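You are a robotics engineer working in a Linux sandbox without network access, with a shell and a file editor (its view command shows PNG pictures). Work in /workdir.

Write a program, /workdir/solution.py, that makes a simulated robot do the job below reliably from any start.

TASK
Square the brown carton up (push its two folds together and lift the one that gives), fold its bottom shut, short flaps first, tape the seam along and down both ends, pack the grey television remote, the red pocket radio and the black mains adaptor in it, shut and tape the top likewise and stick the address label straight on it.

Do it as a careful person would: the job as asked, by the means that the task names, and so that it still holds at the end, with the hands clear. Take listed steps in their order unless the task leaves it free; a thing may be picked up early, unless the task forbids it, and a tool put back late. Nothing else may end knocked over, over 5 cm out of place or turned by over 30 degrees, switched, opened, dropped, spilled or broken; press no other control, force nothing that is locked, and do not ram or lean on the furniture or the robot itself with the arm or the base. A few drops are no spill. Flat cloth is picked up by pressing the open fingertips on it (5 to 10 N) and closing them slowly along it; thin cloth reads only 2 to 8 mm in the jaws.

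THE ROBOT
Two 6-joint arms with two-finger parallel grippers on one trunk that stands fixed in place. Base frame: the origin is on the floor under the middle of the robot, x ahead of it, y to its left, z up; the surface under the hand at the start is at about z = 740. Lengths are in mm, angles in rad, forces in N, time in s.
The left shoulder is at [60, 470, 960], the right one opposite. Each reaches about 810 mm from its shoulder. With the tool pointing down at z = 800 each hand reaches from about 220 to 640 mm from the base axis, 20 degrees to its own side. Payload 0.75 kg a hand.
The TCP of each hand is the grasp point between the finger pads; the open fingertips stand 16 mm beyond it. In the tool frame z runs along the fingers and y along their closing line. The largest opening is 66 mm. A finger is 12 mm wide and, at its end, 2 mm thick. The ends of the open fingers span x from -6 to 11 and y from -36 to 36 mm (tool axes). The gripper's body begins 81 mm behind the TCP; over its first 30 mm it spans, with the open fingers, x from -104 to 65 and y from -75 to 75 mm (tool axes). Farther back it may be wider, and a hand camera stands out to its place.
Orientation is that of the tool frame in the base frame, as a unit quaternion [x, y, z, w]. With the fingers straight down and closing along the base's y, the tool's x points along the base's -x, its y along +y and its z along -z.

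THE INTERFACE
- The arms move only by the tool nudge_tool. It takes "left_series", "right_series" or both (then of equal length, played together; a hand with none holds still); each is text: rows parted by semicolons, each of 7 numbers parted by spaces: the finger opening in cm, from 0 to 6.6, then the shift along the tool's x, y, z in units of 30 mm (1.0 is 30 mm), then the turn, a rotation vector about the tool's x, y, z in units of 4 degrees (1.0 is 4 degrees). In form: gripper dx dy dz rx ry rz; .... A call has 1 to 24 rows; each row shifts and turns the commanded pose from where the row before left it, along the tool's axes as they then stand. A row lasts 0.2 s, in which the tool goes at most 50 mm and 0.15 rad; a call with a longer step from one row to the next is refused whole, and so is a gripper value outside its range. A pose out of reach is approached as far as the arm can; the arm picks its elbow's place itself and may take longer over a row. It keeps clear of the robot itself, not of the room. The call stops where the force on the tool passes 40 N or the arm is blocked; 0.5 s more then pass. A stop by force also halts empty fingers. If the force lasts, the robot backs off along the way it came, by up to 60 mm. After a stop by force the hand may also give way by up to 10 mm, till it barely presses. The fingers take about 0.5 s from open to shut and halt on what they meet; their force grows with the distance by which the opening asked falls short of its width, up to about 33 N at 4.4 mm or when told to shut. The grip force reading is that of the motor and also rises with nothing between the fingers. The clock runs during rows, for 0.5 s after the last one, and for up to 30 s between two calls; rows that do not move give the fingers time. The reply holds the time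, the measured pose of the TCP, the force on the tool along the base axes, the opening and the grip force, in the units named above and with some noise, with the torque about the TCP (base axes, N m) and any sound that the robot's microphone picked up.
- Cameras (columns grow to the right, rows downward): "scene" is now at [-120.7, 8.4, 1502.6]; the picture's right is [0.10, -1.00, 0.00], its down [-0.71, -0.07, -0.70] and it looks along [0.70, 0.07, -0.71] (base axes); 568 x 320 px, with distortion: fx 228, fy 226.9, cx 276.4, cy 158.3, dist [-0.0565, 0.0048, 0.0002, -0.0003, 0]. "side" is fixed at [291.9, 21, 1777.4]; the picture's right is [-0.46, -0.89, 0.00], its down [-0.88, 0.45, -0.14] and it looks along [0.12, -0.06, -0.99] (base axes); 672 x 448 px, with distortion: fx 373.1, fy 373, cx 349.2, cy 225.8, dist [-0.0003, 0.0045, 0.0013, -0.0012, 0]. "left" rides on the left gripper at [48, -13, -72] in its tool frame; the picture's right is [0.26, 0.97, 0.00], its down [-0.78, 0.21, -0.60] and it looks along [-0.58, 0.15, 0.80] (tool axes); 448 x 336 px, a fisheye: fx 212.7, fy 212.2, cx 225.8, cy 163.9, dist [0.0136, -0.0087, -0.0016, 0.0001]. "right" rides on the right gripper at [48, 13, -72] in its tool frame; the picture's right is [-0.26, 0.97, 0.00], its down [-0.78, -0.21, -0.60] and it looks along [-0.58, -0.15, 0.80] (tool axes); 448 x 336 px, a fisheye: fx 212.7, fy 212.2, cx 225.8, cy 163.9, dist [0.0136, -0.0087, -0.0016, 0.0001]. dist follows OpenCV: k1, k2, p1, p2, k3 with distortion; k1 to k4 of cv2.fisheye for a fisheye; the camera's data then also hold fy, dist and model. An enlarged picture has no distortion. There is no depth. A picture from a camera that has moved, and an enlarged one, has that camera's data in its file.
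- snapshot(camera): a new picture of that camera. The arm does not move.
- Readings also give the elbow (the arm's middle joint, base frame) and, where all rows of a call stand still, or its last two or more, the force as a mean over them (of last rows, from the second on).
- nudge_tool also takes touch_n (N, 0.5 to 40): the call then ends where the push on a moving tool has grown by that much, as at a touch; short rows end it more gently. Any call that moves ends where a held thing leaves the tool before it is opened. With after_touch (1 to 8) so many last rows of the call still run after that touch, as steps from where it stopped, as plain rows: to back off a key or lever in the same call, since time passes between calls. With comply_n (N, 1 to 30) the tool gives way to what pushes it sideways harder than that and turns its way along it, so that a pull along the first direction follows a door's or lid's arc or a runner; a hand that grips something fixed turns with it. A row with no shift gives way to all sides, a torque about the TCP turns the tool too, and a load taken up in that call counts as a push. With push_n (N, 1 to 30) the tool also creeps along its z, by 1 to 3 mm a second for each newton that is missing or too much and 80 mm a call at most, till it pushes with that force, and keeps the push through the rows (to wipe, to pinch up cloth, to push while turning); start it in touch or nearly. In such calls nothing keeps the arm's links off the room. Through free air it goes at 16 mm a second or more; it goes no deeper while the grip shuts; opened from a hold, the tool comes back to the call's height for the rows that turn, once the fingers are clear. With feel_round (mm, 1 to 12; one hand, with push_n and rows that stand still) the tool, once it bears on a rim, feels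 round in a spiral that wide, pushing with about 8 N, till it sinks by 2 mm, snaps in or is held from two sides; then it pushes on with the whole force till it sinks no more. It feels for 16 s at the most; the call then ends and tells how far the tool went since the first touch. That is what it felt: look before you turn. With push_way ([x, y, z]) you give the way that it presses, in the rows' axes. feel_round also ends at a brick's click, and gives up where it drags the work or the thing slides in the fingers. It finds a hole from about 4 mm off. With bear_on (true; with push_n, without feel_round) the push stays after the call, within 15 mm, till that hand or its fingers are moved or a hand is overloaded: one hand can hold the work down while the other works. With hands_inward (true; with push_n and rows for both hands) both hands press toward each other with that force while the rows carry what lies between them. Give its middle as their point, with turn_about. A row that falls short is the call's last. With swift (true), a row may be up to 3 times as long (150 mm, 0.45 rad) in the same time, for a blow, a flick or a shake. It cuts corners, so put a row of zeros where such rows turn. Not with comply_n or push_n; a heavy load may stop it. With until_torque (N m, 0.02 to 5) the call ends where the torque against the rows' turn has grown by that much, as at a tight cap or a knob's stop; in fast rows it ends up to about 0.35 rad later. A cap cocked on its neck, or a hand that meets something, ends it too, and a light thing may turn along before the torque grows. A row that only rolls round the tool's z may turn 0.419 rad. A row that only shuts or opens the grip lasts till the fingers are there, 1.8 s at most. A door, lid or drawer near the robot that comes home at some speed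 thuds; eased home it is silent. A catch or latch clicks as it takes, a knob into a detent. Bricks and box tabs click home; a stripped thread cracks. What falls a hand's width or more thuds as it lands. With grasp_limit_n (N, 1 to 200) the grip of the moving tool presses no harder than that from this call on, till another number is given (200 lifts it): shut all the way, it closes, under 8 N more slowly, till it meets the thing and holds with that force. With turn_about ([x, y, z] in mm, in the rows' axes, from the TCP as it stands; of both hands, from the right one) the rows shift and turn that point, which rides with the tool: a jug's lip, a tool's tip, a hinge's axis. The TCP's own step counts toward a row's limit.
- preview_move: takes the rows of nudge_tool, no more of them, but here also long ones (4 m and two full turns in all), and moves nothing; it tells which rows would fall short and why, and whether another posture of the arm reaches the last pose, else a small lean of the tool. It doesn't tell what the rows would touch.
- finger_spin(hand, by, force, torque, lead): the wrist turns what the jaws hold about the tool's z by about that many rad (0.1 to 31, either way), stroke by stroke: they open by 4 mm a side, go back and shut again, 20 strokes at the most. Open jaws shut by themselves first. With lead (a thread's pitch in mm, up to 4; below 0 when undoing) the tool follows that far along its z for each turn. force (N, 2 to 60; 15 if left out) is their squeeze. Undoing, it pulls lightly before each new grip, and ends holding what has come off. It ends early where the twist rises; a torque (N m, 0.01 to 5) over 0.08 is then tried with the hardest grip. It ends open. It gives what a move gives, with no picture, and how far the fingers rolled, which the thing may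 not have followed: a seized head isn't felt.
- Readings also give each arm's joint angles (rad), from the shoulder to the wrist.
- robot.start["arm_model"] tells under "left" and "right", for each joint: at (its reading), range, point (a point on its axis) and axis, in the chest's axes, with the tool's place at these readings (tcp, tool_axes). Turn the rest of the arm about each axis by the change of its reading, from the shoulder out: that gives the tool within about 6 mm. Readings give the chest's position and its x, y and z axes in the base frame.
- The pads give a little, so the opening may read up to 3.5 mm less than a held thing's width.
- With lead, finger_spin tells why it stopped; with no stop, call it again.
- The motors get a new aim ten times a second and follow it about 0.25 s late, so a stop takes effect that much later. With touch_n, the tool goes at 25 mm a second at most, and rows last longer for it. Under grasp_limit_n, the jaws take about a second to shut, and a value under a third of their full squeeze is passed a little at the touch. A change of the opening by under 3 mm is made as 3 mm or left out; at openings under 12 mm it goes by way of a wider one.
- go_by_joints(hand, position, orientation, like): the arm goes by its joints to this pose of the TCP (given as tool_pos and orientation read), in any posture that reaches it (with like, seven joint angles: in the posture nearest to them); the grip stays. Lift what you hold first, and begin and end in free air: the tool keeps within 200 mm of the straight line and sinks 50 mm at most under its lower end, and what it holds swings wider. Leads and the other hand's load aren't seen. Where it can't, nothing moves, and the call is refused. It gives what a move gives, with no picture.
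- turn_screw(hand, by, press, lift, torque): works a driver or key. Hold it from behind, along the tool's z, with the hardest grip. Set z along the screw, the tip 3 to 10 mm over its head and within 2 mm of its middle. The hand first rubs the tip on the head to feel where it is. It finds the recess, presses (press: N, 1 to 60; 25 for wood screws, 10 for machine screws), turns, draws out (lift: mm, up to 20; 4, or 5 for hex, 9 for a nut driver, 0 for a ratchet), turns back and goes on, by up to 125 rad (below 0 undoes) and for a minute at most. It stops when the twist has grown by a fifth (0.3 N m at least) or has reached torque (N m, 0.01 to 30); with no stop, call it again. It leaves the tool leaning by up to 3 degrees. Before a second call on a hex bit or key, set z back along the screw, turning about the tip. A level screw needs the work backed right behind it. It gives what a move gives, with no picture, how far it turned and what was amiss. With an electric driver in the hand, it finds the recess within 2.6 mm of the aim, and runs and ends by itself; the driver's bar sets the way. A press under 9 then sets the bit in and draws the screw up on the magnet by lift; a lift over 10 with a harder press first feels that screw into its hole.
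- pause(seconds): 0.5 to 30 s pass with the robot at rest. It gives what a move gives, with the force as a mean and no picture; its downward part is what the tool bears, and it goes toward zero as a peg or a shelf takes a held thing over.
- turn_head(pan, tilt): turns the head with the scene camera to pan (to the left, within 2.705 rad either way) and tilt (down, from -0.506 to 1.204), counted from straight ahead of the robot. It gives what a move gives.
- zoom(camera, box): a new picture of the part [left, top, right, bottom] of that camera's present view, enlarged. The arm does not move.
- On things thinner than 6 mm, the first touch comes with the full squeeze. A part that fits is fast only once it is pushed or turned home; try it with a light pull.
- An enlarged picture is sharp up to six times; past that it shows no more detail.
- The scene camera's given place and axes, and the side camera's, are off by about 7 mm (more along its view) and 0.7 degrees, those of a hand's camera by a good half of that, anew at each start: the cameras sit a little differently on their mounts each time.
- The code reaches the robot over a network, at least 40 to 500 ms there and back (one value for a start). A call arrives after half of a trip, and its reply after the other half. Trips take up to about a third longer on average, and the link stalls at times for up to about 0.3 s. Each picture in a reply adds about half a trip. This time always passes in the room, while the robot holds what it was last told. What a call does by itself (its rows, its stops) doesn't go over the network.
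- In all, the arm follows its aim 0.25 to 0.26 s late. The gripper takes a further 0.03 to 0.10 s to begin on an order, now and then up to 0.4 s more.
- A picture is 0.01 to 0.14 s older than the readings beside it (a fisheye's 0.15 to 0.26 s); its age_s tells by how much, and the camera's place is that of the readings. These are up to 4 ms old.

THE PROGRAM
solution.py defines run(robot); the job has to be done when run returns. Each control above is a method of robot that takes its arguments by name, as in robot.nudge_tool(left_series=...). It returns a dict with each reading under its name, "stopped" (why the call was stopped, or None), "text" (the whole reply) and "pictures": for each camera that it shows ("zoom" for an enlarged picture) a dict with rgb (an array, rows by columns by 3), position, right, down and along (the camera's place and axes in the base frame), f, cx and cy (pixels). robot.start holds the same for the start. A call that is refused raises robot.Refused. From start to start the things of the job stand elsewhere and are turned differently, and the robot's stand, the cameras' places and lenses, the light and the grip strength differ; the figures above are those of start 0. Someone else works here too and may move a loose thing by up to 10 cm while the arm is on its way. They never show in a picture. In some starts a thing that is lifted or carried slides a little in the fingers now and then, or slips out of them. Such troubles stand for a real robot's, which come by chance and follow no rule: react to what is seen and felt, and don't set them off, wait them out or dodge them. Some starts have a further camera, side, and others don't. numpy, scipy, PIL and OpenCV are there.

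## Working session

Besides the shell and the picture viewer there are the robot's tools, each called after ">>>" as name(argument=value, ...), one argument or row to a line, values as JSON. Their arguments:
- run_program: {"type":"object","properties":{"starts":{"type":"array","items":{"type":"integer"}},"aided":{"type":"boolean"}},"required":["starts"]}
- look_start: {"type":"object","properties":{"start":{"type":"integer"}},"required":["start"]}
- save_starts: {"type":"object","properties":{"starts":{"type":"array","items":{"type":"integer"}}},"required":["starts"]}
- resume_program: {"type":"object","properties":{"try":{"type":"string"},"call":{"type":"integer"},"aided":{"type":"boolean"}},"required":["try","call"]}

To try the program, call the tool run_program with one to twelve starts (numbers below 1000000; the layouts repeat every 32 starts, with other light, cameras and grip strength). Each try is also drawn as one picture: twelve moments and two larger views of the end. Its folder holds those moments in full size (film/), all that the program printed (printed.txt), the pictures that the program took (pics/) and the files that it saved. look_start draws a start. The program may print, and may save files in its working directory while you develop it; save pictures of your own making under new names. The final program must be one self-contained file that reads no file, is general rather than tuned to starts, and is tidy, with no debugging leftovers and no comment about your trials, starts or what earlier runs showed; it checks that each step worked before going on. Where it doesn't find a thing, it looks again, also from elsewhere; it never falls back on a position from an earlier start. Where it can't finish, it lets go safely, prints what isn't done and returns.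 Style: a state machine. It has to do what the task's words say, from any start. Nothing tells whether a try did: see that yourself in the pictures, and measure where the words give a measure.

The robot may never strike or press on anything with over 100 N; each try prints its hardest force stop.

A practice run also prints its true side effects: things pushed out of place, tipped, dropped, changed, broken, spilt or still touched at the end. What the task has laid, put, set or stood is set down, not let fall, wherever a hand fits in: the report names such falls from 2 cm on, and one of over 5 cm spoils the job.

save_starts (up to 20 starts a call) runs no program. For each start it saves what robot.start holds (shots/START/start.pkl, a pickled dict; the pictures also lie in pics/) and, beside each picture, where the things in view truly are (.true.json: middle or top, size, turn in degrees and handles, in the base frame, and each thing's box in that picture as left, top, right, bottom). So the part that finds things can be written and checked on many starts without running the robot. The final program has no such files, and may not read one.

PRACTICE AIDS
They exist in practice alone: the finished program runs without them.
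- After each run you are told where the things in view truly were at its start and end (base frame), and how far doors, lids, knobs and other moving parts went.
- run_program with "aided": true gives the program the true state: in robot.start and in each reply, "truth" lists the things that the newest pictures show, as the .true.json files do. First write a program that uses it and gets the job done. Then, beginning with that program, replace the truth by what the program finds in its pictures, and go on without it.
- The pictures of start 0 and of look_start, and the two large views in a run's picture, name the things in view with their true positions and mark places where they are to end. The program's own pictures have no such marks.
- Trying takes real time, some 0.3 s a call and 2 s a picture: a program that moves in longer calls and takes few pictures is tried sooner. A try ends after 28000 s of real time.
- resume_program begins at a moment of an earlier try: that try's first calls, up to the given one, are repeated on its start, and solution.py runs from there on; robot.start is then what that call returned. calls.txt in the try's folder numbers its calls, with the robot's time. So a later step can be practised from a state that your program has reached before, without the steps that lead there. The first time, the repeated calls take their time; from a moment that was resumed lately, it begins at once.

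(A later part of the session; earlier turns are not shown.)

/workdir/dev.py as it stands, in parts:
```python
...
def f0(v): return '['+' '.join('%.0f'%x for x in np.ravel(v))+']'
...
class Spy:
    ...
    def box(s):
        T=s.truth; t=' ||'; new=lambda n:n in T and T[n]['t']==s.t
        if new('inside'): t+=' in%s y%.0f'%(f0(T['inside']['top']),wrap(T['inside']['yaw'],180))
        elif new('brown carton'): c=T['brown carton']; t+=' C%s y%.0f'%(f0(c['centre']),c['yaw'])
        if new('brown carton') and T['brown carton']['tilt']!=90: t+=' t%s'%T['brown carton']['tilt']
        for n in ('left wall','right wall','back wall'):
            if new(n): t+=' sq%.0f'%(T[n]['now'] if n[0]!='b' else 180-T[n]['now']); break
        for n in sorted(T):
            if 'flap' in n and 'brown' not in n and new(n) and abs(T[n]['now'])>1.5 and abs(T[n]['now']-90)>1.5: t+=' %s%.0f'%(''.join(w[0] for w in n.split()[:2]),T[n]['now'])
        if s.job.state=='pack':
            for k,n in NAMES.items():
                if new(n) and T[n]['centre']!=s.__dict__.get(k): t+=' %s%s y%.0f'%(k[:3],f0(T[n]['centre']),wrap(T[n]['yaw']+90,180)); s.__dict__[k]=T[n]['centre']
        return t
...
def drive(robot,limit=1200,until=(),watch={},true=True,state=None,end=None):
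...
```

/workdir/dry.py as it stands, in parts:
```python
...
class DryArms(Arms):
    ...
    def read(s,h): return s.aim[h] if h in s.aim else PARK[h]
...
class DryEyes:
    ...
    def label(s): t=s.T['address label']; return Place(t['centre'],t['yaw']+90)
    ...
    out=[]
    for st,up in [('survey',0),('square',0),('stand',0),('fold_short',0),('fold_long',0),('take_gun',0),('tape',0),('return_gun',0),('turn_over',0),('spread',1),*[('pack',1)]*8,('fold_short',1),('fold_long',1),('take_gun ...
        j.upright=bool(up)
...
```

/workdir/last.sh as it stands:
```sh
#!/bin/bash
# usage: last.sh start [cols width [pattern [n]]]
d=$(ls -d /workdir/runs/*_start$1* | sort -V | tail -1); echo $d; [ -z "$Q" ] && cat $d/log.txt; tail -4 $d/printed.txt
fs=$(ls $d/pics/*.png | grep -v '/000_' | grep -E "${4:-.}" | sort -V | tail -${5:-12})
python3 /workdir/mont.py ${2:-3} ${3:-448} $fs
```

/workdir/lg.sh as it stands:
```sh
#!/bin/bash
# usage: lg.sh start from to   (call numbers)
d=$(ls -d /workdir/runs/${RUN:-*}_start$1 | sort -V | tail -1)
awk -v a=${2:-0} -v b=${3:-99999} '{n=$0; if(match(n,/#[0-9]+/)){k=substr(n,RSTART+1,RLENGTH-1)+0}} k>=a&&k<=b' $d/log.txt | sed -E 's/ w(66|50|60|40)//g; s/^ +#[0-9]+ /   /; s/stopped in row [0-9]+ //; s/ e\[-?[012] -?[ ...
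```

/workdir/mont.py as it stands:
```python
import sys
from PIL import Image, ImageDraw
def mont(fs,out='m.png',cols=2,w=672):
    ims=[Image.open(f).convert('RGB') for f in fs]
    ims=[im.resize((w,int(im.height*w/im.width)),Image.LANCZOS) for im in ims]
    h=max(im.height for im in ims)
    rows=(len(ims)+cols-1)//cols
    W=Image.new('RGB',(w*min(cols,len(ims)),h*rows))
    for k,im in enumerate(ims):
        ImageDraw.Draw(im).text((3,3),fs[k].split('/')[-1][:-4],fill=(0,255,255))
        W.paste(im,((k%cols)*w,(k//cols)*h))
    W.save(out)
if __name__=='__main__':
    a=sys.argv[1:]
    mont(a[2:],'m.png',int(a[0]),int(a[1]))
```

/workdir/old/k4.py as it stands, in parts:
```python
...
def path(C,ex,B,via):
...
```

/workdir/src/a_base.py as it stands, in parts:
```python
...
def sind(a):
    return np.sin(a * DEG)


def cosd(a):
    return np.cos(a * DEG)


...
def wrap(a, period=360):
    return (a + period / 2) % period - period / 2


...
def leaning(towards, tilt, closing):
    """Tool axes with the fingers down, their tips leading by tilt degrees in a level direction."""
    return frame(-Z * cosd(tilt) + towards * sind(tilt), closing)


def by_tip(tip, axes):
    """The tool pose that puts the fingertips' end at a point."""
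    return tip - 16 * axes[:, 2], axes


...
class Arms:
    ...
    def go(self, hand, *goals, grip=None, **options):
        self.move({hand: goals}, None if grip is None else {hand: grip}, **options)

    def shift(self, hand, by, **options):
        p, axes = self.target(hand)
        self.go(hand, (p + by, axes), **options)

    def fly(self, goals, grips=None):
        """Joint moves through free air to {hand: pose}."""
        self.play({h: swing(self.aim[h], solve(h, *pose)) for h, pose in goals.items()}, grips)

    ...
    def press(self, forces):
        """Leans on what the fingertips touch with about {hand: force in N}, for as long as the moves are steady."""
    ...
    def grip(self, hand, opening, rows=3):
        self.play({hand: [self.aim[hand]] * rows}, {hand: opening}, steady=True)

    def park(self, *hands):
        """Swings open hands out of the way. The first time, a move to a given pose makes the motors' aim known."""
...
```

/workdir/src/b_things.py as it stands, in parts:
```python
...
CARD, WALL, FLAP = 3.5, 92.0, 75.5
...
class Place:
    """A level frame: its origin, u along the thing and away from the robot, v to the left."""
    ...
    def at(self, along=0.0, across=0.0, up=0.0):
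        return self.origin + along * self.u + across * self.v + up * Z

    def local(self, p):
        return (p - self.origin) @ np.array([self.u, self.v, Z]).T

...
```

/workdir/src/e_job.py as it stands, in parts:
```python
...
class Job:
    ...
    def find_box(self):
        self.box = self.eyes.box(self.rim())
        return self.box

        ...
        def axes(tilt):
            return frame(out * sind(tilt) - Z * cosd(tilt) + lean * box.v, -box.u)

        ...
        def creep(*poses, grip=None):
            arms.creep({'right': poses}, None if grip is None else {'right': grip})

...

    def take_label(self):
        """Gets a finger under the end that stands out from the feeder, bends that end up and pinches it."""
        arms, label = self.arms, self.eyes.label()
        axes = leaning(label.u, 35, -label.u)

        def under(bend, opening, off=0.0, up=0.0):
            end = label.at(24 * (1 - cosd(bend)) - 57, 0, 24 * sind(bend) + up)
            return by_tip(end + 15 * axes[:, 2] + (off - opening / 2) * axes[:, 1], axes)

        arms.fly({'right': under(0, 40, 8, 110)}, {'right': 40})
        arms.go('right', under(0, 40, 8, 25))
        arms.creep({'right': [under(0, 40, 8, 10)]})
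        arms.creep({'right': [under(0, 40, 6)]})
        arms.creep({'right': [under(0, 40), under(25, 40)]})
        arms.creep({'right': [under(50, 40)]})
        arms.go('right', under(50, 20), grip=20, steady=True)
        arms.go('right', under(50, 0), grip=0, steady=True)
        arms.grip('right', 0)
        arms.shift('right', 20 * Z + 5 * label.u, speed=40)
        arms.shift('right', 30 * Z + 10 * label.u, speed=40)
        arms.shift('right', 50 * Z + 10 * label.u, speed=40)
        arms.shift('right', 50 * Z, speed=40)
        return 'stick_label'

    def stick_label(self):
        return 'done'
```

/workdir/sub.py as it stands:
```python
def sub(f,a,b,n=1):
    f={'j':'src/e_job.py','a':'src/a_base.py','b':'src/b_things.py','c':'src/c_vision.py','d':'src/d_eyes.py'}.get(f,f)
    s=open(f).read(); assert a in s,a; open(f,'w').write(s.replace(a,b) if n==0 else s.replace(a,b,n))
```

View /workdir/m.png

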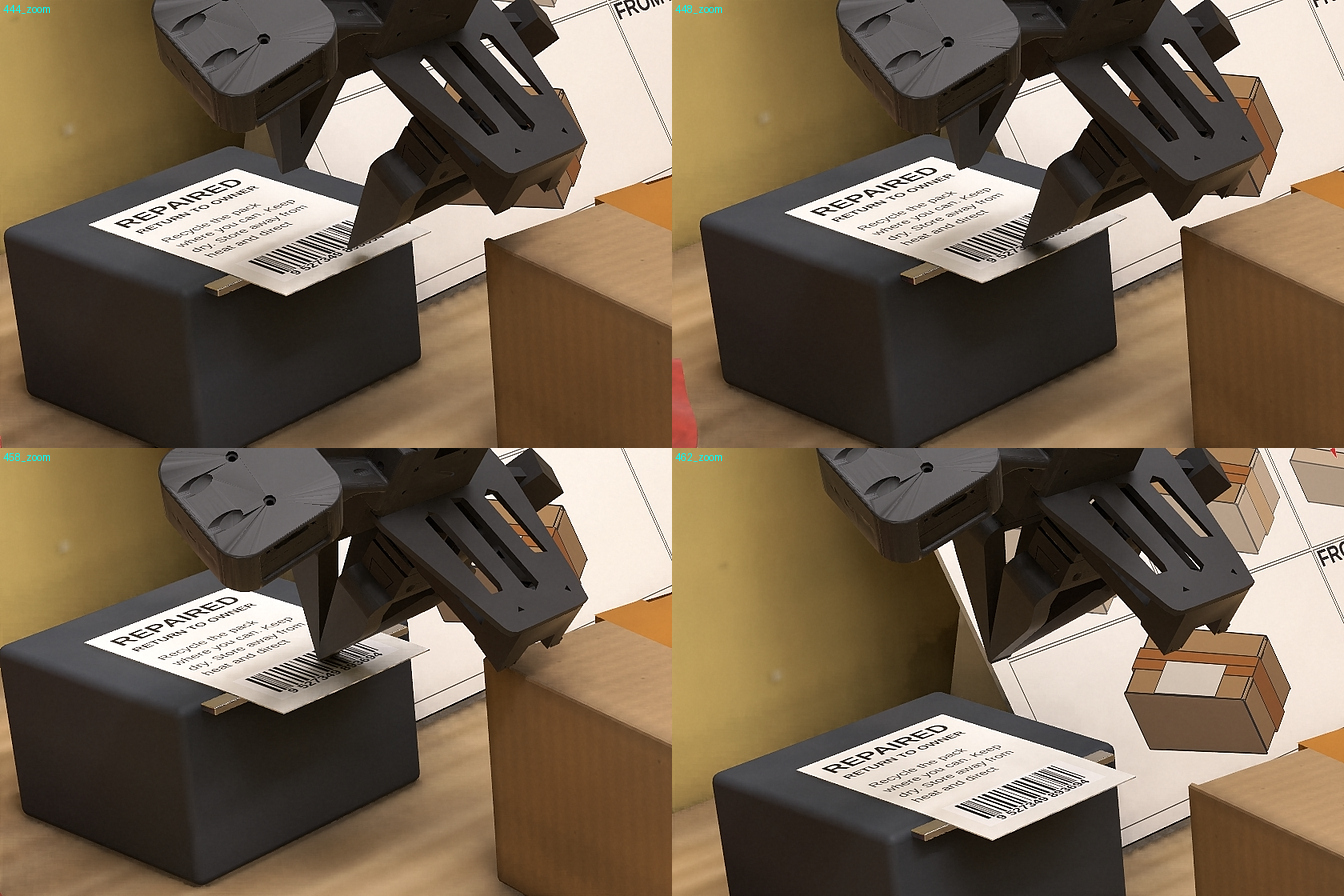

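```bash
cd /workdir && python3 - <<'E'
from sub import sub
sub('j',"""        def under(bend, opening, off=0.0, up=0.0):
            end = label.at(24 * (1 - cosd(bend)) - 57, 0, 24 * sind(bend) + up)
            return by_tip(end + 15 * axes[:, 2] + (off - opening / 2) * axes[:, 1], axes)

        arms.fly({'right': under(0, 40, 8, 110)}, {'right': 40})
        arms.go('right', under(0, 40, 8, 25))
        arms.creep({'right': [under(0, 40, 8, 10)]})
        arms.creep({'right': [under(0, 40, 6)]})
        arms.creep({'right': [under(0, 40), under(25, 40)]})
        arms.creep({'right': [under(50, 40)]})
""","""        def under(bend, opening, back=0.0, up=0.0):
            end = label.at(22 * (1 - cosd(bend)) - 57 - back, 0, 22 * sind(bend) + up)
            return by_tip(end + 14 * axes[:, 2] - opening / 2 * axes[:, 1], axes)

        arms.fly({'right': under(0, 50, 30, 90)}, {'right': 50})
        arms.go('right', under(0, 50, 22, 20))
        arms.creep({'right': [under(0, 50, 18)]})
        arms.creep({'right': [under(0, 50, 0)]})
        arms.creep({'right': [under(20, 50)]})
        arms.creep({'right': [under(35, 50)]})
        arms.creep({'right': [under(50, 50)]})
""")
E
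python3 dry.py 13
```

```text
(no output)
```

>>> resume_program(
  try="059_start13",
  call=381,
  aided=true,
)

```text
start 13: the program ran to its end; ended at 685 s after 30 calls; force stops 0; side effects: parcel label is still touched; picture: runs/061_start13/film.png
truly, at the start (base frame, mm): brown carton middle [383.0, -131.0, 742.0], turned -88.0 degrees; grey television remote middle [367.0, 111.0, 750.0], turned -88.0 degrees; brown carton inside top [343.0, -132.0, 818.0], turned -88.0 degrees; red pocket radio middle [323.0, 44.0, 754.0], turned 89.0 degrees; black mains adaptor middle [545.0, 80.0, 755.0], turned -90.0 degrees; address label middle [629.0, -100.0, 815.0], turned -90.0 degrees; brown carton back wall middle [388.0, -280.0, 751.0], turned to 178.0 degrees (shut 90.0, open 0.0); brown carton back bottom flap middle [304.0, -283.0, 751.0], turned to 0.0 degrees (shut 90.0, open 0.0); brown carton front bottom flap middle [299.0, -133.0, 742.0], turned to 0.0 degrees (shut 90.0, open 0.0); brown carton left wall middle [381.0, -96.0, 748.0], turned to 2.0 degrees (shut 90.0, open 0.0); brown carton back top flap middle [471.0, -278.0, 751.0], turned to 0.0 degrees (shut 90.0, open 0.0); brown carton right bottom flap middle [309.0, -318.0, 744.0], turned to -0.0 degrees (shut 90.0, open 0.0); brown carton left bottom flap middle [302.0, -98.0, 748.0], turned to 0.0 degrees (shut 90.0, open 0.0); brown carton front top flap middle [466.0, -128.0, 742.0], turned to 0.0 degrees (shut 90.0, open 0.0); brown carton left top flap middle [461.0, -93.0, 748.0], turned to 0.0 degrees (shut 90.0, open 0.0); label feeder middle [655.0, -100.0, 777.0], turned -90.0 degrees
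truly, at the end (base frame, mm): brown carton middle [407.0, -93.0, 788.0], turned -10.0 degrees; brown carton inside top [394.0, -168.0, 748.0], turned -10.0 degrees; address label middle [630.0, -103.0, 937.0], turned -91.0 degrees; label feeder middle [655.0, -100.0, 777.0], turned -90.0 degrees; brown carton right top flap middle [464.0, -180.0, 829.0], turned to 90.0 degrees (shut 90.0, open 0.0); brown carton right wall middle [502.0, -188.0, 787.0], turned to 91.6 degrees (shut 90.0, open 0.0); brown carton front top flap middle [401.0, -131.0, 833.0], turned to 90.3 degrees (shut 90.0, open 0.0); brown carton back top flap middle [383.0, -206.0, 833.0], turned to 90.2 degrees (shut 90.0, open 0.0); red t-shirt middle [741.0, 89.0, 772.0], its own corners (two of the hem, then the upper outer ends) [[737.0, 168.0, 741.0], [745.0, 96.0, 741.0], [643.0, 40.0, 741.0], [818.0, 144.0, 741.0]], the middle of its top edge [719.0, 5.0, 745.0], 20% lying open; brown carton front bottom flap middle [401.0, -130.0, 742.0], turned to 90.0 degrees (shut 90.0, open 0.0); brown carton left top flap middle [319.0, -156.0, 829.0], turned to 90.0 degrees (shut 90.0, open 0.0); brown carton back wall middle [376.0, -243.0, 787.0], turned to 88.4 degrees (shut 90.0, open 0.0); carton leaflet middle [738.0, -380.0, 873.0], turned -90.0 degrees; brown carton left wall middle [282.0, -148.0, 787.0], turned to 91.6 degrees (shut 90.0, open 0.0); steel test chassis middle [630.0, -50.0, 1391.0], turned -90.0 degrees; small fan parts board middle [695.0, -300.0, 1372.0], turned -90.0 degrees
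truly, parts that move: brown carton back wall turns from 90 (shut) to 0 (open) degrees: 178 at the start, 88.4 to 178 on the way, 88.4 at the end; brown carton back bottom flap turns from 90 (shut) to 0 (open) degrees: 0 at the start, 0 to 0 on the way, 0 at the end; brown carton front bottom flap turns from 90 (shut) to 0 (open) degrees: 0 at the start, 0 to 90 on the way, 90 at the end; brown carton left wall turns from 90 (shut) to 0 (open) degrees: 2 at the start, 2 to 91.6 on the way, 91.6 at the end; brown carton back top flap turns from 90 (shut) to 0 (open) degrees: 0 at the start, 0 to 90.2 on the way, 90.2 at the end; brown carton right bottom flap turns from 90 (shut) to 0 (open) degrees: -0 at the start, -0 to -0 on the way, -0 at the end; brown carton left bottom flap turns from 90 (shut) to 0 (open) degrees: 0 at the start, 0 to 0 on the way, 0 at the end; brown carton front top flap turns from 90 (shut) to 0 (open) degrees: 0 at the start, 0 to 90.3 on the way, 90.3 at the end
```

```bash
cd /workdir && ./lg.sh 13 380 420 | cut -c1-120; Q=1 ./last.sh 13 4 380 zoom 13
```

```text
#383 take_label:464 |R[570 -103 907] F[-17 -15 -1] || in[394 -168 748] y-10 sq92
#385 take_label:465 |R[578 -102 837] F[5 4 4]
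#387 take_label:466 |R[584 -101 818] F[-16 -16 3]
#389 take_label:467 |R[599 -99 815] e[-2 1 -3] F[-20 -16 1]
#391 take_label:468 |R[600 -101 822] e[-2 -1 -4] F[-3 -1 -8]
#393 take_label:469 |R[604 -101 834] e[-1 -1 3] F[-15 -11 -1] w51
#395 take_label:470 |R[609 -101 838] e[1 -1 3] F[-16 -13 2]
#397 take_label:471 |R[598 -99 824] F[22 19 -5] w20
#399 take_label:472 |R[592 -99 826] e[4 1 6] F[21 17 0] w0
#401 take_label:473 |R[592 -98 827] e[4 2 6] F[19 15 0] w0
#403 take_label:474 |R[591 -101 836] e[-2 -1 -4] F[-3 -2 -8] w0
#405 take_label:475 |R[601 -101 865] e[-1 -1 -6] F[-5 -3 -7] w0
#407 take_label:476 |R[612 -102 917] e[-0 -2 -4] F[-15 -12 -2] w0
#409 take_label:477 |R[614 -102 968] e[1 -2 -3] F[-24 -20 -7] w0
== stick_label call 411 t 684
/workdir/runs/061_start13
```

View /workdir/m.png

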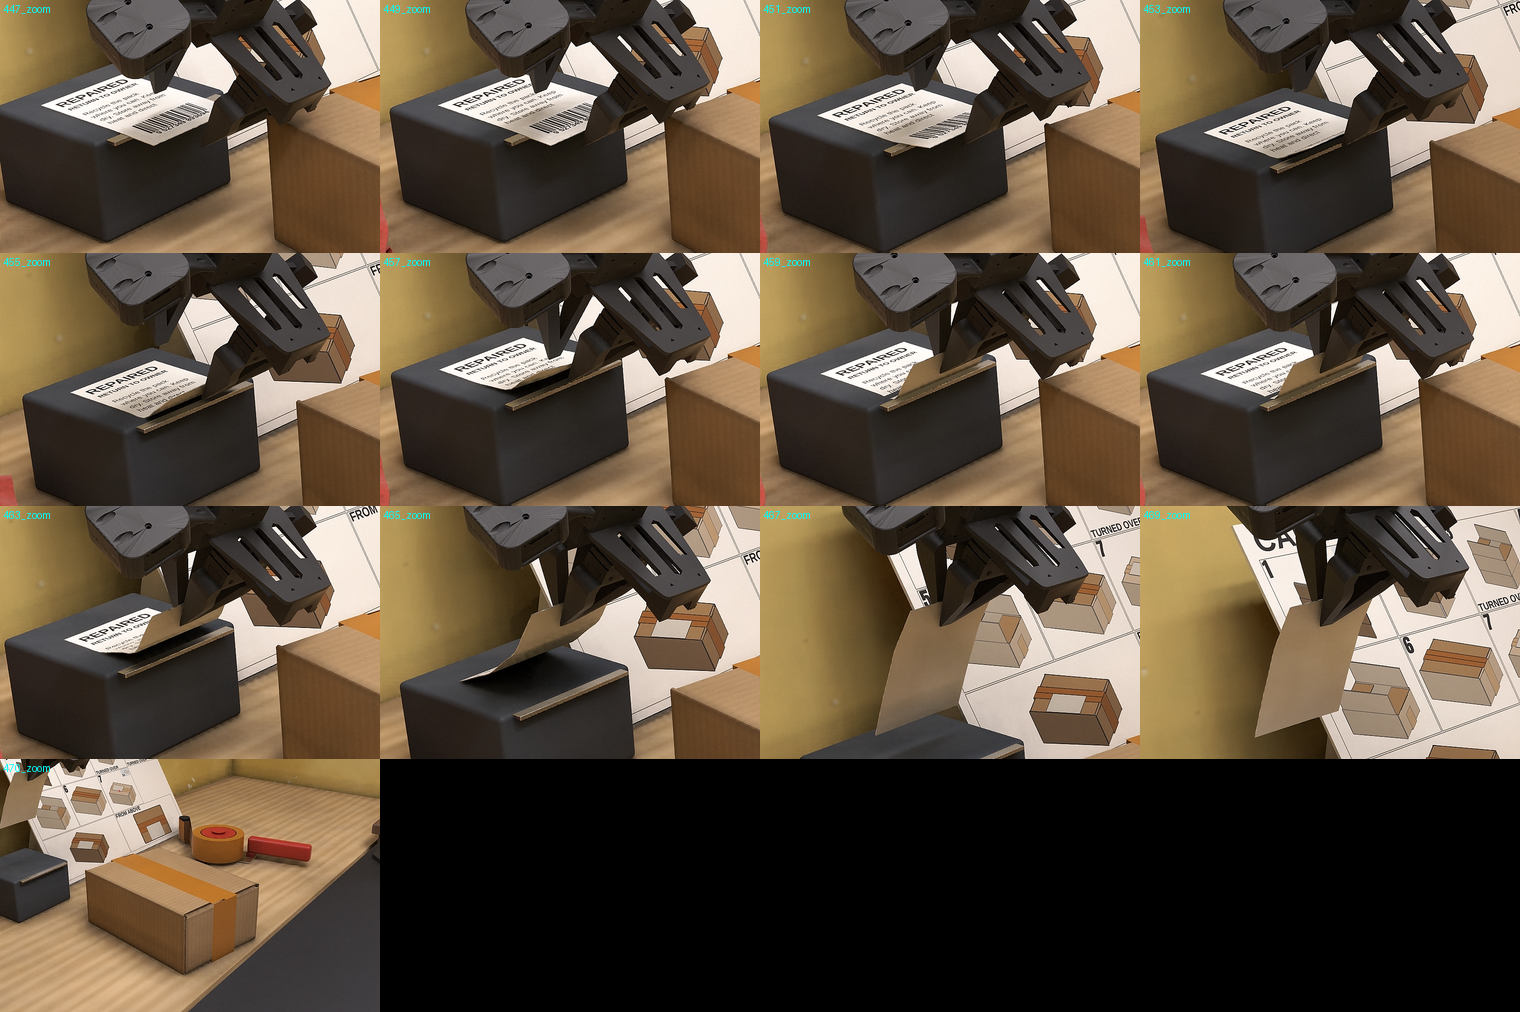

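```bash
cd /workdir && python3 - <<'E'
from sub import sub
sub('j',"""    def stick_label(self):
        return 'done'
""",'''    def stick_label(self):
        """Sets the label's free end on the lid, lays the rest down towards the robot and rubs it on."""
        arms, box = self.arms, self.box
        lid = Place(box.at(0, 18, CARD), box.yaw)

        def holding(along, up, tilt=58):
            return by_tip(lid.at(along, 0, up), leaning(lid.u, tilt, -lid.u))

        arms.go('right', holding(30, 130, 35), holding(-10, 105))
        for angle in (30, 40, 50, 62, 75, 86):
            arms.creep({'right': [holding(57 - 99 * sind(angle), 99 * cosd(angle))]})
        arms.grip('right', 12)
        arms.creep({'right': [holding(-52, 10)]})
        arms.creep({'right': [holding(-75, 10)]})
        arms.shift('right', 60 * Z)
        return 'done'
''')
sub('j',"""        arms, label = self.arms, self.eyes.label()
        axes = leaning(label.u, 35""","""        arms, label = self.arms, self.eyes.label()
        self.find_box()
        axes = leaning(label.u, 35""")
sub('dev.py',"        if s.job.state=='pack':","        if 'label' in s.job.state and new('address label'): c=T['address label']; t+=' L%s y%.0f t%s'%(f0(s.job.box.local(np.array(c['centre']))),wrap(c['yaw']+90-s.job.box.yaw),c.get('tilt'))\n        if s.job.state=='pack':")
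E
cat > solution.py <<'E'
import sys; sys.path.insert(0,'/workdir')
from dev import *
def run(robot):
    drive(robot,900,watch={'stick_label':(260,'side',1)})
E
python3 dry.py 13
```

```text
(no output)
```

>>> resume_program(
  try="061_start13",
  call=411,
  aided=true,
)

```text
start 13: the program ran to its end; ended at 702 s after 23 calls; force stops 0; side effects: none; picture: runs/062_start13/film.png
truly, at the start (base frame, mm): brown carton middle [383.0, -131.0, 742.0], turned -88.0 degrees; grey television remote middle [367.0, 111.0, 750.0], turned -88.0 degrees; brown carton inside top [343.0, -132.0, 818.0], turned -88.0 degrees; red pocket radio middle [323.0, 44.0, 754.0], turned 89.0 degrees; black mains adaptor middle [545.0, 80.0, 755.0], turned -90.0 degrees; address label middle [629.0, -100.0, 815.0], turned -90.0 degrees; brown carton back wall middle [388.0, -280.0, 751.0], turned to 178.0 degrees (shut 90.0, open 0.0); brown carton back bottom flap middle [304.0, -283.0, 751.0], turned to 0.0 degrees (shut 90.0, open 0.0); brown carton front bottom flap middle [299.0, -133.0, 742.0], turned to 0.0 degrees (shut 90.0, open 0.0); brown carton left wall middle [381.0, -96.0, 748.0], turned to 2.0 degrees (shut 90.0, open 0.0); brown carton back top flap middle [471.0, -278.0, 751.0], turned to 0.0 degrees (shut 90.0, open 0.0); brown carton right bottom flap middle [309.0, -318.0, 744.0], turned to -0.0 degrees (shut 90.0, open 0.0); brown carton left bottom flap middle [302.0, -98.0, 748.0], turned to 0.0 degrees (shut 90.0, open 0.0); brown carton front top flap middle [466.0, -128.0, 742.0], turned to 0.0 degrees (shut 90.0, open 0.0); brown carton left top flap middle [461.0, -93.0, 748.0], turned to 0.0 degrees (shut 90.0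, open 0.0); label feeder middle [655.0, -100.0, 777.0], turned -90.0 degrees
truly, at the end (base frame, mm): brown carton middle [408.0, -93.0, 787.0], turned -10.0 degrees; brown carton inside top [394.0, -169.0, 748.0], turned -10.0 degrees; address label middle [391.0, -156.0, 836.0], turned -102.0 degrees; brown carton left top flap middle [319.0, -156.0, 829.0], turned to 90.0 degrees (shut 90.0, open 0.0); brown carton front top flap middle [401.0, -131.0, 833.0], turned to 90.3 degrees (shut 90.0, open 0.0); brown carton back top flap middle [383.0, -206.0, 833.0], turned to 90.2 degrees (shut 90.0, open 0.0); brown carton left wall middle [282.0, -148.0, 787.0], turned to 91.6 degrees (shut 90.0, open 0.0); brown carton back wall middle [376.0, -243.0, 787.0], turned to 88.4 degrees (shut 90.0, open 0.0); brown carton front bottom flap middle [401.0, -131.0, 742.0], turned to 90.0 degrees (shut 90.0, open 0.0); brown carton right wall middle [502.0, -188.0, 787.0], turned to 91.6 degrees (shut 90.0, open 0.0); label feeder middle [655.0, -100.0, 777.0], turned -90.0 degrees; red tape gun middle [464.0, -506.0, 769.0], turned 10.0 degrees
truly, parts that move: brown carton back wall turns from 90 (shut) to 0 (open) degrees: 178 at the start, 88.4 to 178 on the way, 88.4 at the end; brown carton back bottom flap turns from 90 (shut) to 0 (open) degrees: 0 at the start, 0 to 0 on the way, 0 at the end; brown carton front bottom flap turns from 90 (shut) to 0 (open) degrees: 0 at the start, 0 to 90 on the way, 90 at the end; brown carton left wall turns from 90 (shut) to 0 (open) degrees: 2 at the start, 2 to 91.6 on the way, 91.6 at the end; brown carton back top flap turns from 90 (shut) to 0 (open) degrees: 0 at the start, 0 to 90.2 on the way, 90.2 at the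 end; brown carton right bottom flap turns from 90 (shut) to 0 (open) degrees: -0 at the start, -0 to -0 on the way, -0 at the end; brown carton left bottom flap turns from 90 (shut) to 0 (open) degrees: 0 at the start, 0 to 0 on the way, 0 at the end; brown carton front top flap turns from 90 (shut) to 0 (open) degrees: 0 at the start, 0 to 90.3 on the way, 90.3 at the end
```

```bash
cd /workdir && ./lg.sh 13 380 460 | cut -c1-150; Q=1 ./last.sh 13 4 380 zoom 12
```

```text
#412 stick_label:489 |R[389 -155 943] F[2 2 4] w0 || in[394 -168 748] y-10 sq92 L[13 17 82] y-1 t47
#414 stick_label:491 |R[405 -160 924] F[1 4 5] w0 || in[394 -168 748] y-10 sq92 L[30 17 64] y0 t45
#416 stick_label:491 |R[392 -156 915] F[3 2 5] w0 || in[394 -168 748] y-10 sq92 L[17 17 54] y0 t46
#418 stick_label:491 |R[380 -155 902] F[1 2 4] w0 || in[394 -168 748] y-10 sq92 L[5 15 40] y-1 t46
#420 stick_label:491 |R[368 -151 887] F[2 3 4] w0 || in[394 -168 748] y-10 sq92 L[-2 16 32] y0 t36
#422 stick_label:491 |R[359 -148 866] F[2 4 6] w0 || in[394 -168 748] y-10 sq92 L[-6 17 20] y-1 t22
#424 stick_label:491 |R[359 -148 843] e[1 1 -3] F[0 1 5] w0 || in[394 -168 748] y-10 sq92 L[-5 18 10] y0 t0
#426 stick_label:492 |R[359 -148 843] e[1 1 -3] F[-2 0 4] w12 || in[394 -169 748] y-10 sq92 L[-7 18 6] y0 t0
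#428 stick_label:493 |R[348 -148 848] F[4 7 -9] w12
#430 stick_label:494 |R[327 -141 851] F[3 7 -6] w12 || in[394 -169 748] y-10 sq92 L[-8 18 0] y0 t0
#432 stick_label:495 |R[325 -140 905] e[-0 2 -4] F[-1 -4 -8] w12
== done call 434 t 702
/workdir/runs/062_start13
```

View /workdir/m.png

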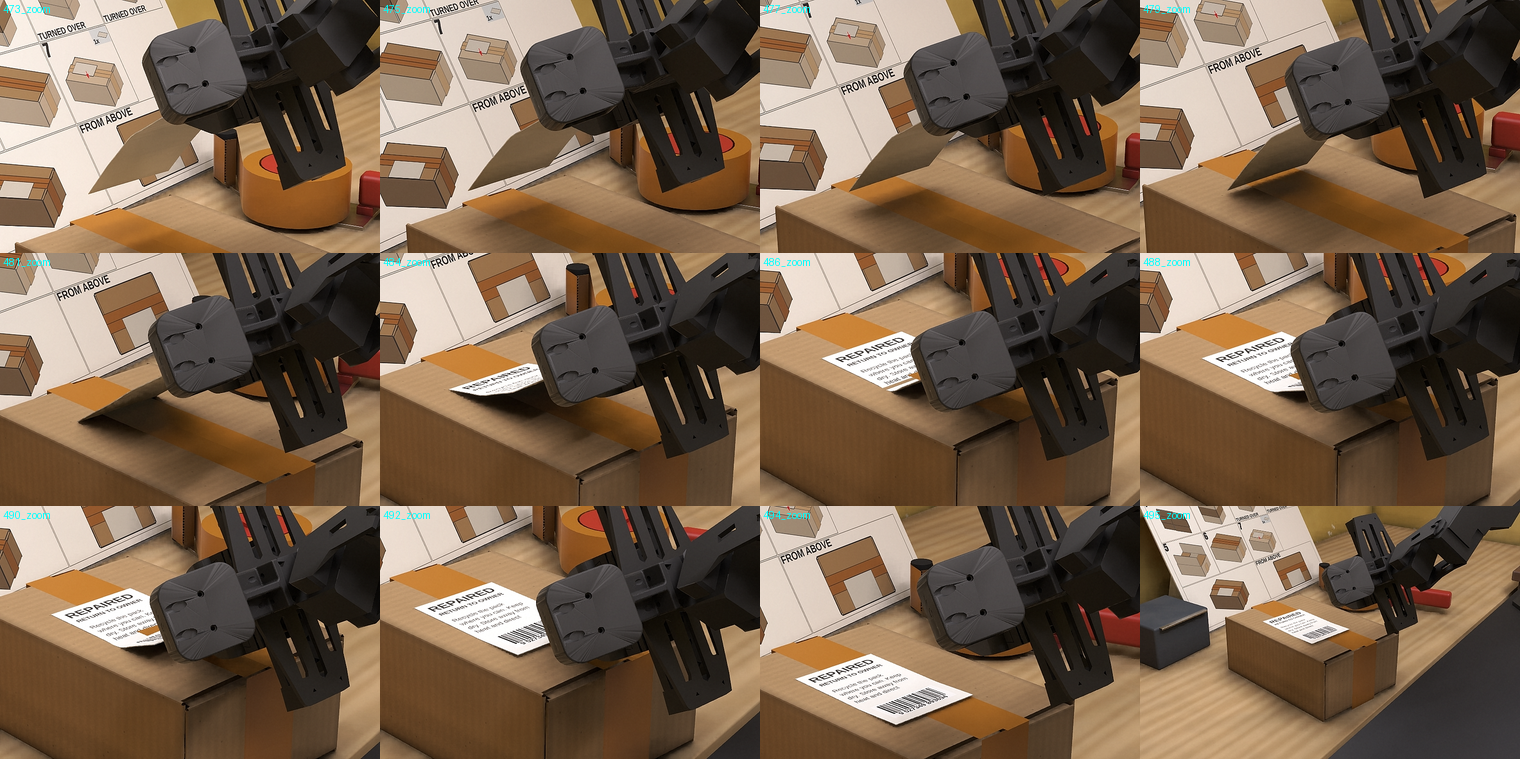

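View /workdir/runs/062_start13/film.png

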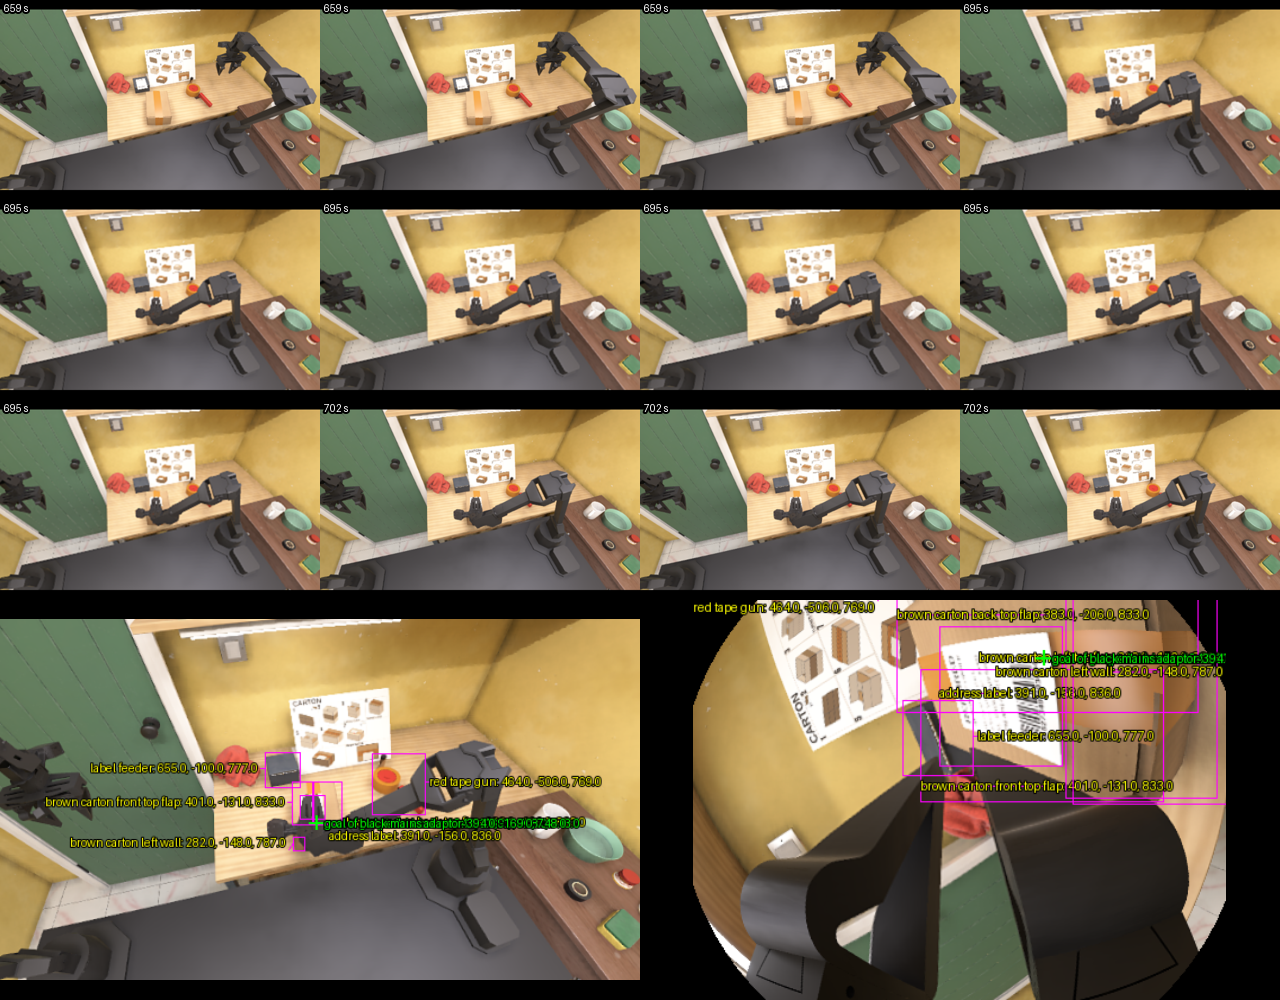

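```bash
cd /workdir && python3 - <<'E'
s=open('src/e_job.py').read()
i=s.index("    def take_label(self):")
s=s[:i]+'''    def take_label(self):
        """Gets a finger under the end that stands out from the feeder, bends that end up, pinches it and peels."""
        arms, label = self.arms, self.eyes.label()
        self.find_box()
        axes = leaning(label.u, 35, -label.u)

        def under(bend, opening, back=0.0, up=0.0):
            end = label.at(22 * (1 - cosd(bend)) - 57 - back, 0, 22 * sind(bend) + up)
            return by_tip(end + 14 * axes[:, 2] - opening / 2 * axes[:, 1], axes)

        arms.fly({'right': under(0, 30, 40, 100)}, {'right': 30})
        arms.go('right', under(0, 30, 22, 20))
        arms.creep({'right': [under(0, 30, 18)]})
        arms.creep({'right': [under(0, 30)]})
        arms.creep({'right': [under(20, 30), under(35, 30), under(50, 30)]}, speed=30)
        arms.creep({'right': [under(50, 0, 0, 2)]}, {'right': 0}, speed=30)
        arms.grip('right', 0)
        arms.go('right', under(50, 0, -5, 20), under(50, 0, -20, 90), under(50, 0, 10, 140), speed=50)
        return 'stick_label'

    def label_place(self):
        return Place(self.box.at(0, 27, CARD), self.box.yaw)

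    def stick_label(self):
        """Sets the label's free end on the lid, lays the rest down towards the robot and draws the fingers off."""
        arms, spot = self.arms, self.label_place()

        def holding(along, up, tilt=58):
            return by_tip(spot.at(along, 0, up), leaning(spot.u, tilt, -spot.u))

        arms.go('right', holding(30, 130, 35), holding(-5, 95))
        for angles in (45,), (60, 74), (86,):
            arms.creep({'right': [holding(62 - 99 * sind(angle), 99 * cosd(angle) + 2) for angle in angles]})
        arms.grip('right', 12)
        arms.creep({'right': [holding(-48, 11), holding(-75, 11)]}, speed=40)
        arms.shift('right', 70 * Z)
        return 'rub_label'

    def rub_label(self):
        """Presses the label on with the fingers' smooth edges, along its sides and along its middle."""
        arms, spot = self.arms, self.label_place()

        def on(along, up=0):
            return by_tip(spot.at(along, 0, up), leaning(spot.u, 35, spot.v))

        arms.fly({'right': on(0, 70)}, {'right': 54})
        for opening in 54, 16:
            arms.go('right', on(0, 15), grip=opening)
            arms.creep({'right': [on(0, 1)]})
            arms.press({'right': -9 * Z})
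            arms.go('right', on(52, 2), on(-48, 2), on(0, 2), speed=60, steady=True)
        arms.go('right', on(0, 120))
        arms.park()
        return 'done'
'''
open('src/e_job.py','w').write(s)
E
sed -i "s/('stick_label',1)\]/('stick_label',1),('rub_label',1)]/" dry.py
cat > solution.py <<'E'
import sys; sys.path.insert(0,'/workdir')
from dev import *
def run(robot):
    drive(robot,900,state='take_label',watch={'take_label':(260,'side',1),'rub_label':(260,'side',1)})
E
python3 dry.py 13
```

```text
(no output)
```

>>> resume_program(
  try="059_start13",
  call=381,
  aided=true,
)

```text
start 13: the program ran to its end; ended at 717 s after 50 calls; force stops 0; side effects: none; picture: runs/063_start13/film.png
truly, at the start (base frame, mm): brown carton middle [383.0, -131.0, 742.0], turned -88.0 degrees; grey television remote middle [367.0, 111.0, 750.0], turned -88.0 degrees; brown carton inside top [343.0, -132.0, 818.0], turned -88.0 degrees; red pocket radio middle [323.0, 44.0, 754.0], turned 89.0 degrees; black mains adaptor middle [545.0, 80.0, 755.0], turned -90.0 degrees; address label middle [629.0, -100.0, 815.0], turned -90.0 degrees; brown carton back wall middle [388.0, -280.0, 751.0], turned to 178.0 degrees (shut 90.0, open 0.0); brown carton back bottom flap middle [304.0, -283.0, 751.0], turned to 0.0 degrees (shut 90.0, open 0.0); brown carton front bottom flap middle [299.0, -133.0, 742.0], turned to 0.0 degrees (shut 90.0, open 0.0); brown carton left wall middle [381.0, -96.0, 748.0], turned to 2.0 degrees (shut 90.0, open 0.0); brown carton back top flap middle [471.0, -278.0, 751.0], turned to 0.0 degrees (shut 90.0, open 0.0); brown carton right bottom flap middle [309.0, -318.0, 744.0], turned to -0.0 degrees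 (shut 90.0, open 0.0); brown carton left bottom flap middle [302.0, -98.0, 748.0], turned to 0.0 degrees (shut 90.0, open 0.0); brown carton front top flap middle [466.0, -128.0, 742.0], turned to 0.0 degrees (shut 90.0, open 0.0); brown carton left top flap middle [461.0, -93.0, 748.0], turned to 0.0 degrees (shut 90.0, open 0.0); label feeder middle [655.0, -100.0, 777.0], turned -90.0 degrees
truly, at the end (base frame, mm): brown carton middle [397.0, -90.0, 787.0], turned -2.0 degrees; brown carton inside top [394.0, -167.0, 748.0], turned -2.0 degrees; address label middle [394.0, -139.0, 835.0], turned -92.0 degrees; red tape gun middle [464.0, -506.0, 769.0], turned 10.0 degrees; brown carton back wall middle [387.0, -243.0, 787.0], turned to 88.4 degrees (shut 90.0, open 0.0); brown carton back top flap middle [389.0, -205.0, 833.0], turned to 90.2 degrees (shut 90.0, open 0.0); brown carton left top flap middle [318.0, -165.0, 829.0], turned to 90.0 degrees (shut 90.0, open 0.0)
truly, parts that move: brown carton back wall turns from 90 (shut) to 0 (open) degrees: 178 at the start, 88.4 to 178 on the way, 88.4 at the end; brown carton back bottom flap turns from 90 (shut) to 0 (open) degrees: 0 at the start, 0 to 0 on the way, 0 at the end; brown carton front bottom flap turns from 90 (shut) to 0 (open) degrees: 0 at the start, 0 to 90 on the way, 90 at the end; brown carton left wall turns from 90 (shut) to 0 (open) degrees: 2 at the start, 2 to 91.6 on the way, 91.6 at the end; brown carton back top flap turns from 90 (shut) to 0 (open) degrees: 0 at the start, 0 to 90.2 on the way, 90.2 at the end; brown carton right bottom flap turns from 90 (shut) to 0 (open) degrees: -0 at the start, -0 to -0 on the way, -0 at the end; brown carton left bottom flap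 turns from 90 (shut) to 0 (open) degrees: 0 at the start, 0 to 0 on the way, 0 at the end; brown carton front top flap turns from 90 (shut) to 0 (open) degrees: 0 at the start, 0 to 90.3 on the way, 90.3 at the end
```

```bash
cd /workdir && ./lg.sh 13 380 480 | sed 's/in\[394 -168 748\] y-10 sq92//' | cut -c1-130; Q=1 ./last.sh 13 6 260 zoom 24
```

```text
#384 take_label:465 |R[552 -103 911] e[-1 -3 -1] F[-15 -14 -1] w30 ||  L[220 108 -20] y10 t0
#386 take_label:466 |R[571 -102 833] F[-10 -10 3] w30
#388 take_label:467 |R[575 -101 811] F[-14 -16 5] w30
#390 take_label:468 |R[589 -99 809] e[-3 1 -3] F[-17 -13 3] w30
#392 take_label:469 |R[597 -100 827] e[-3 0 -1] F[-22 -16 2] w31 ||  L[222 108 -12] y10 t0
#394 take_label:470 |R[595 -100 828] e[7 0 5] F[21 18 1] w0 ||  L[226 109 -4] y10 t1
#396 take_label:471 |R[595 -100 829] e[7 -0 6] F[21 15 0] w0 ||  L[225 109 -4] y10 t1
#398 take_label:472 |R[577 -99 955] e[-1 1 -6] F[21 19 2] w0 ||  L[186 103 88] y10 t63
== stick_label call 400 t 677
#401 stick_label:485 |R[394 -142 933] F[3 3 5] w0 ||  L[20 26 70] y0 t47
#402 stick_label:487 |R[391 -140 911] F[1 4 5] w0 ||  L[17 27 48] y0 t46
#403 stick_label:487 |R[366 -134 870] F[2 5 5] w0 ||  L[2 28 22] y0 t23
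#404 stick_label:487 |R[362 -135 845] e[-1 -0 -3] F[3 2 4] w0 || in[393 -169 748] y-10 sq92 L[0 27 10] y0 t0
#405 stick_label:488 |R[361 -135 845] e[-1 0 -3] F[2 4 4] w12 || in[393 -169 748] y-10 sq92 L[-2 27 6] y0 t0
#406 stick_label:489 |R[328 -129 851] e[3 -1 1] F[4 12 -7] w12 || in[393 -169 748] y-10 sq92 L[-3 27 -0] y0 t0
#407 stick_label:490 |R[323 -129 918] F[1 -3 -8] w12
== rub_label call 408 t 689
#409 rub_label:500 |R[398 -143 907] F[-2 -2 -8] w54
#411 rub_label:502 |R[399 -143 851] e[-0 -1 -3] F[3 4 6] w54
#413 rub_label:503 |R[399 -143 842] F[2 3 8] w54
#415 rub_label:504 |R[400 -142 842] F[3 6 15] w54
#417 rub_label:505 |R[394 -138 841] e[-5 3 0] F[-14 -9 16] w54 || in[391 -165 748] y-6 sq92 L[-7 30 -0] y4 t0
#419 rub_label:502 |R[400 -144 849] e[2 -3 -5] F[-2 -1 -8] w16 || in[392 -169 748] y-6 sq92 L[-6 26 -0] y4 t0
#421 rub_label:503 |R[397 -139 844] e[-1 3 4] F[-1 -2 4] w16
#423 rub_label:504 |R[395 -139 841] e[-2 0 -3] F[0 4 12] w16
#425 rub_label:505 |R[394 -136 842] e[-5 5 1] F[-13 -8 14] w16 || in[394 -167 748] y-2 sq92 L[-6 29 -0] y8 t0
#427 rub_label:506 |R[398 -144 953] e[-1 -2 -6] F[1 -2 -8] w16 || in[394 -167 748] y-2 sq92 L[-5 29 -0] y8 t0
#429 rub_label:507 |L[324 406 1058] e[-5 4 4] F[1 -1 0] |R[330 -537 1053] F[11 -2 5]
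== done call 431 t 716
/workdir/runs/063_start13
```

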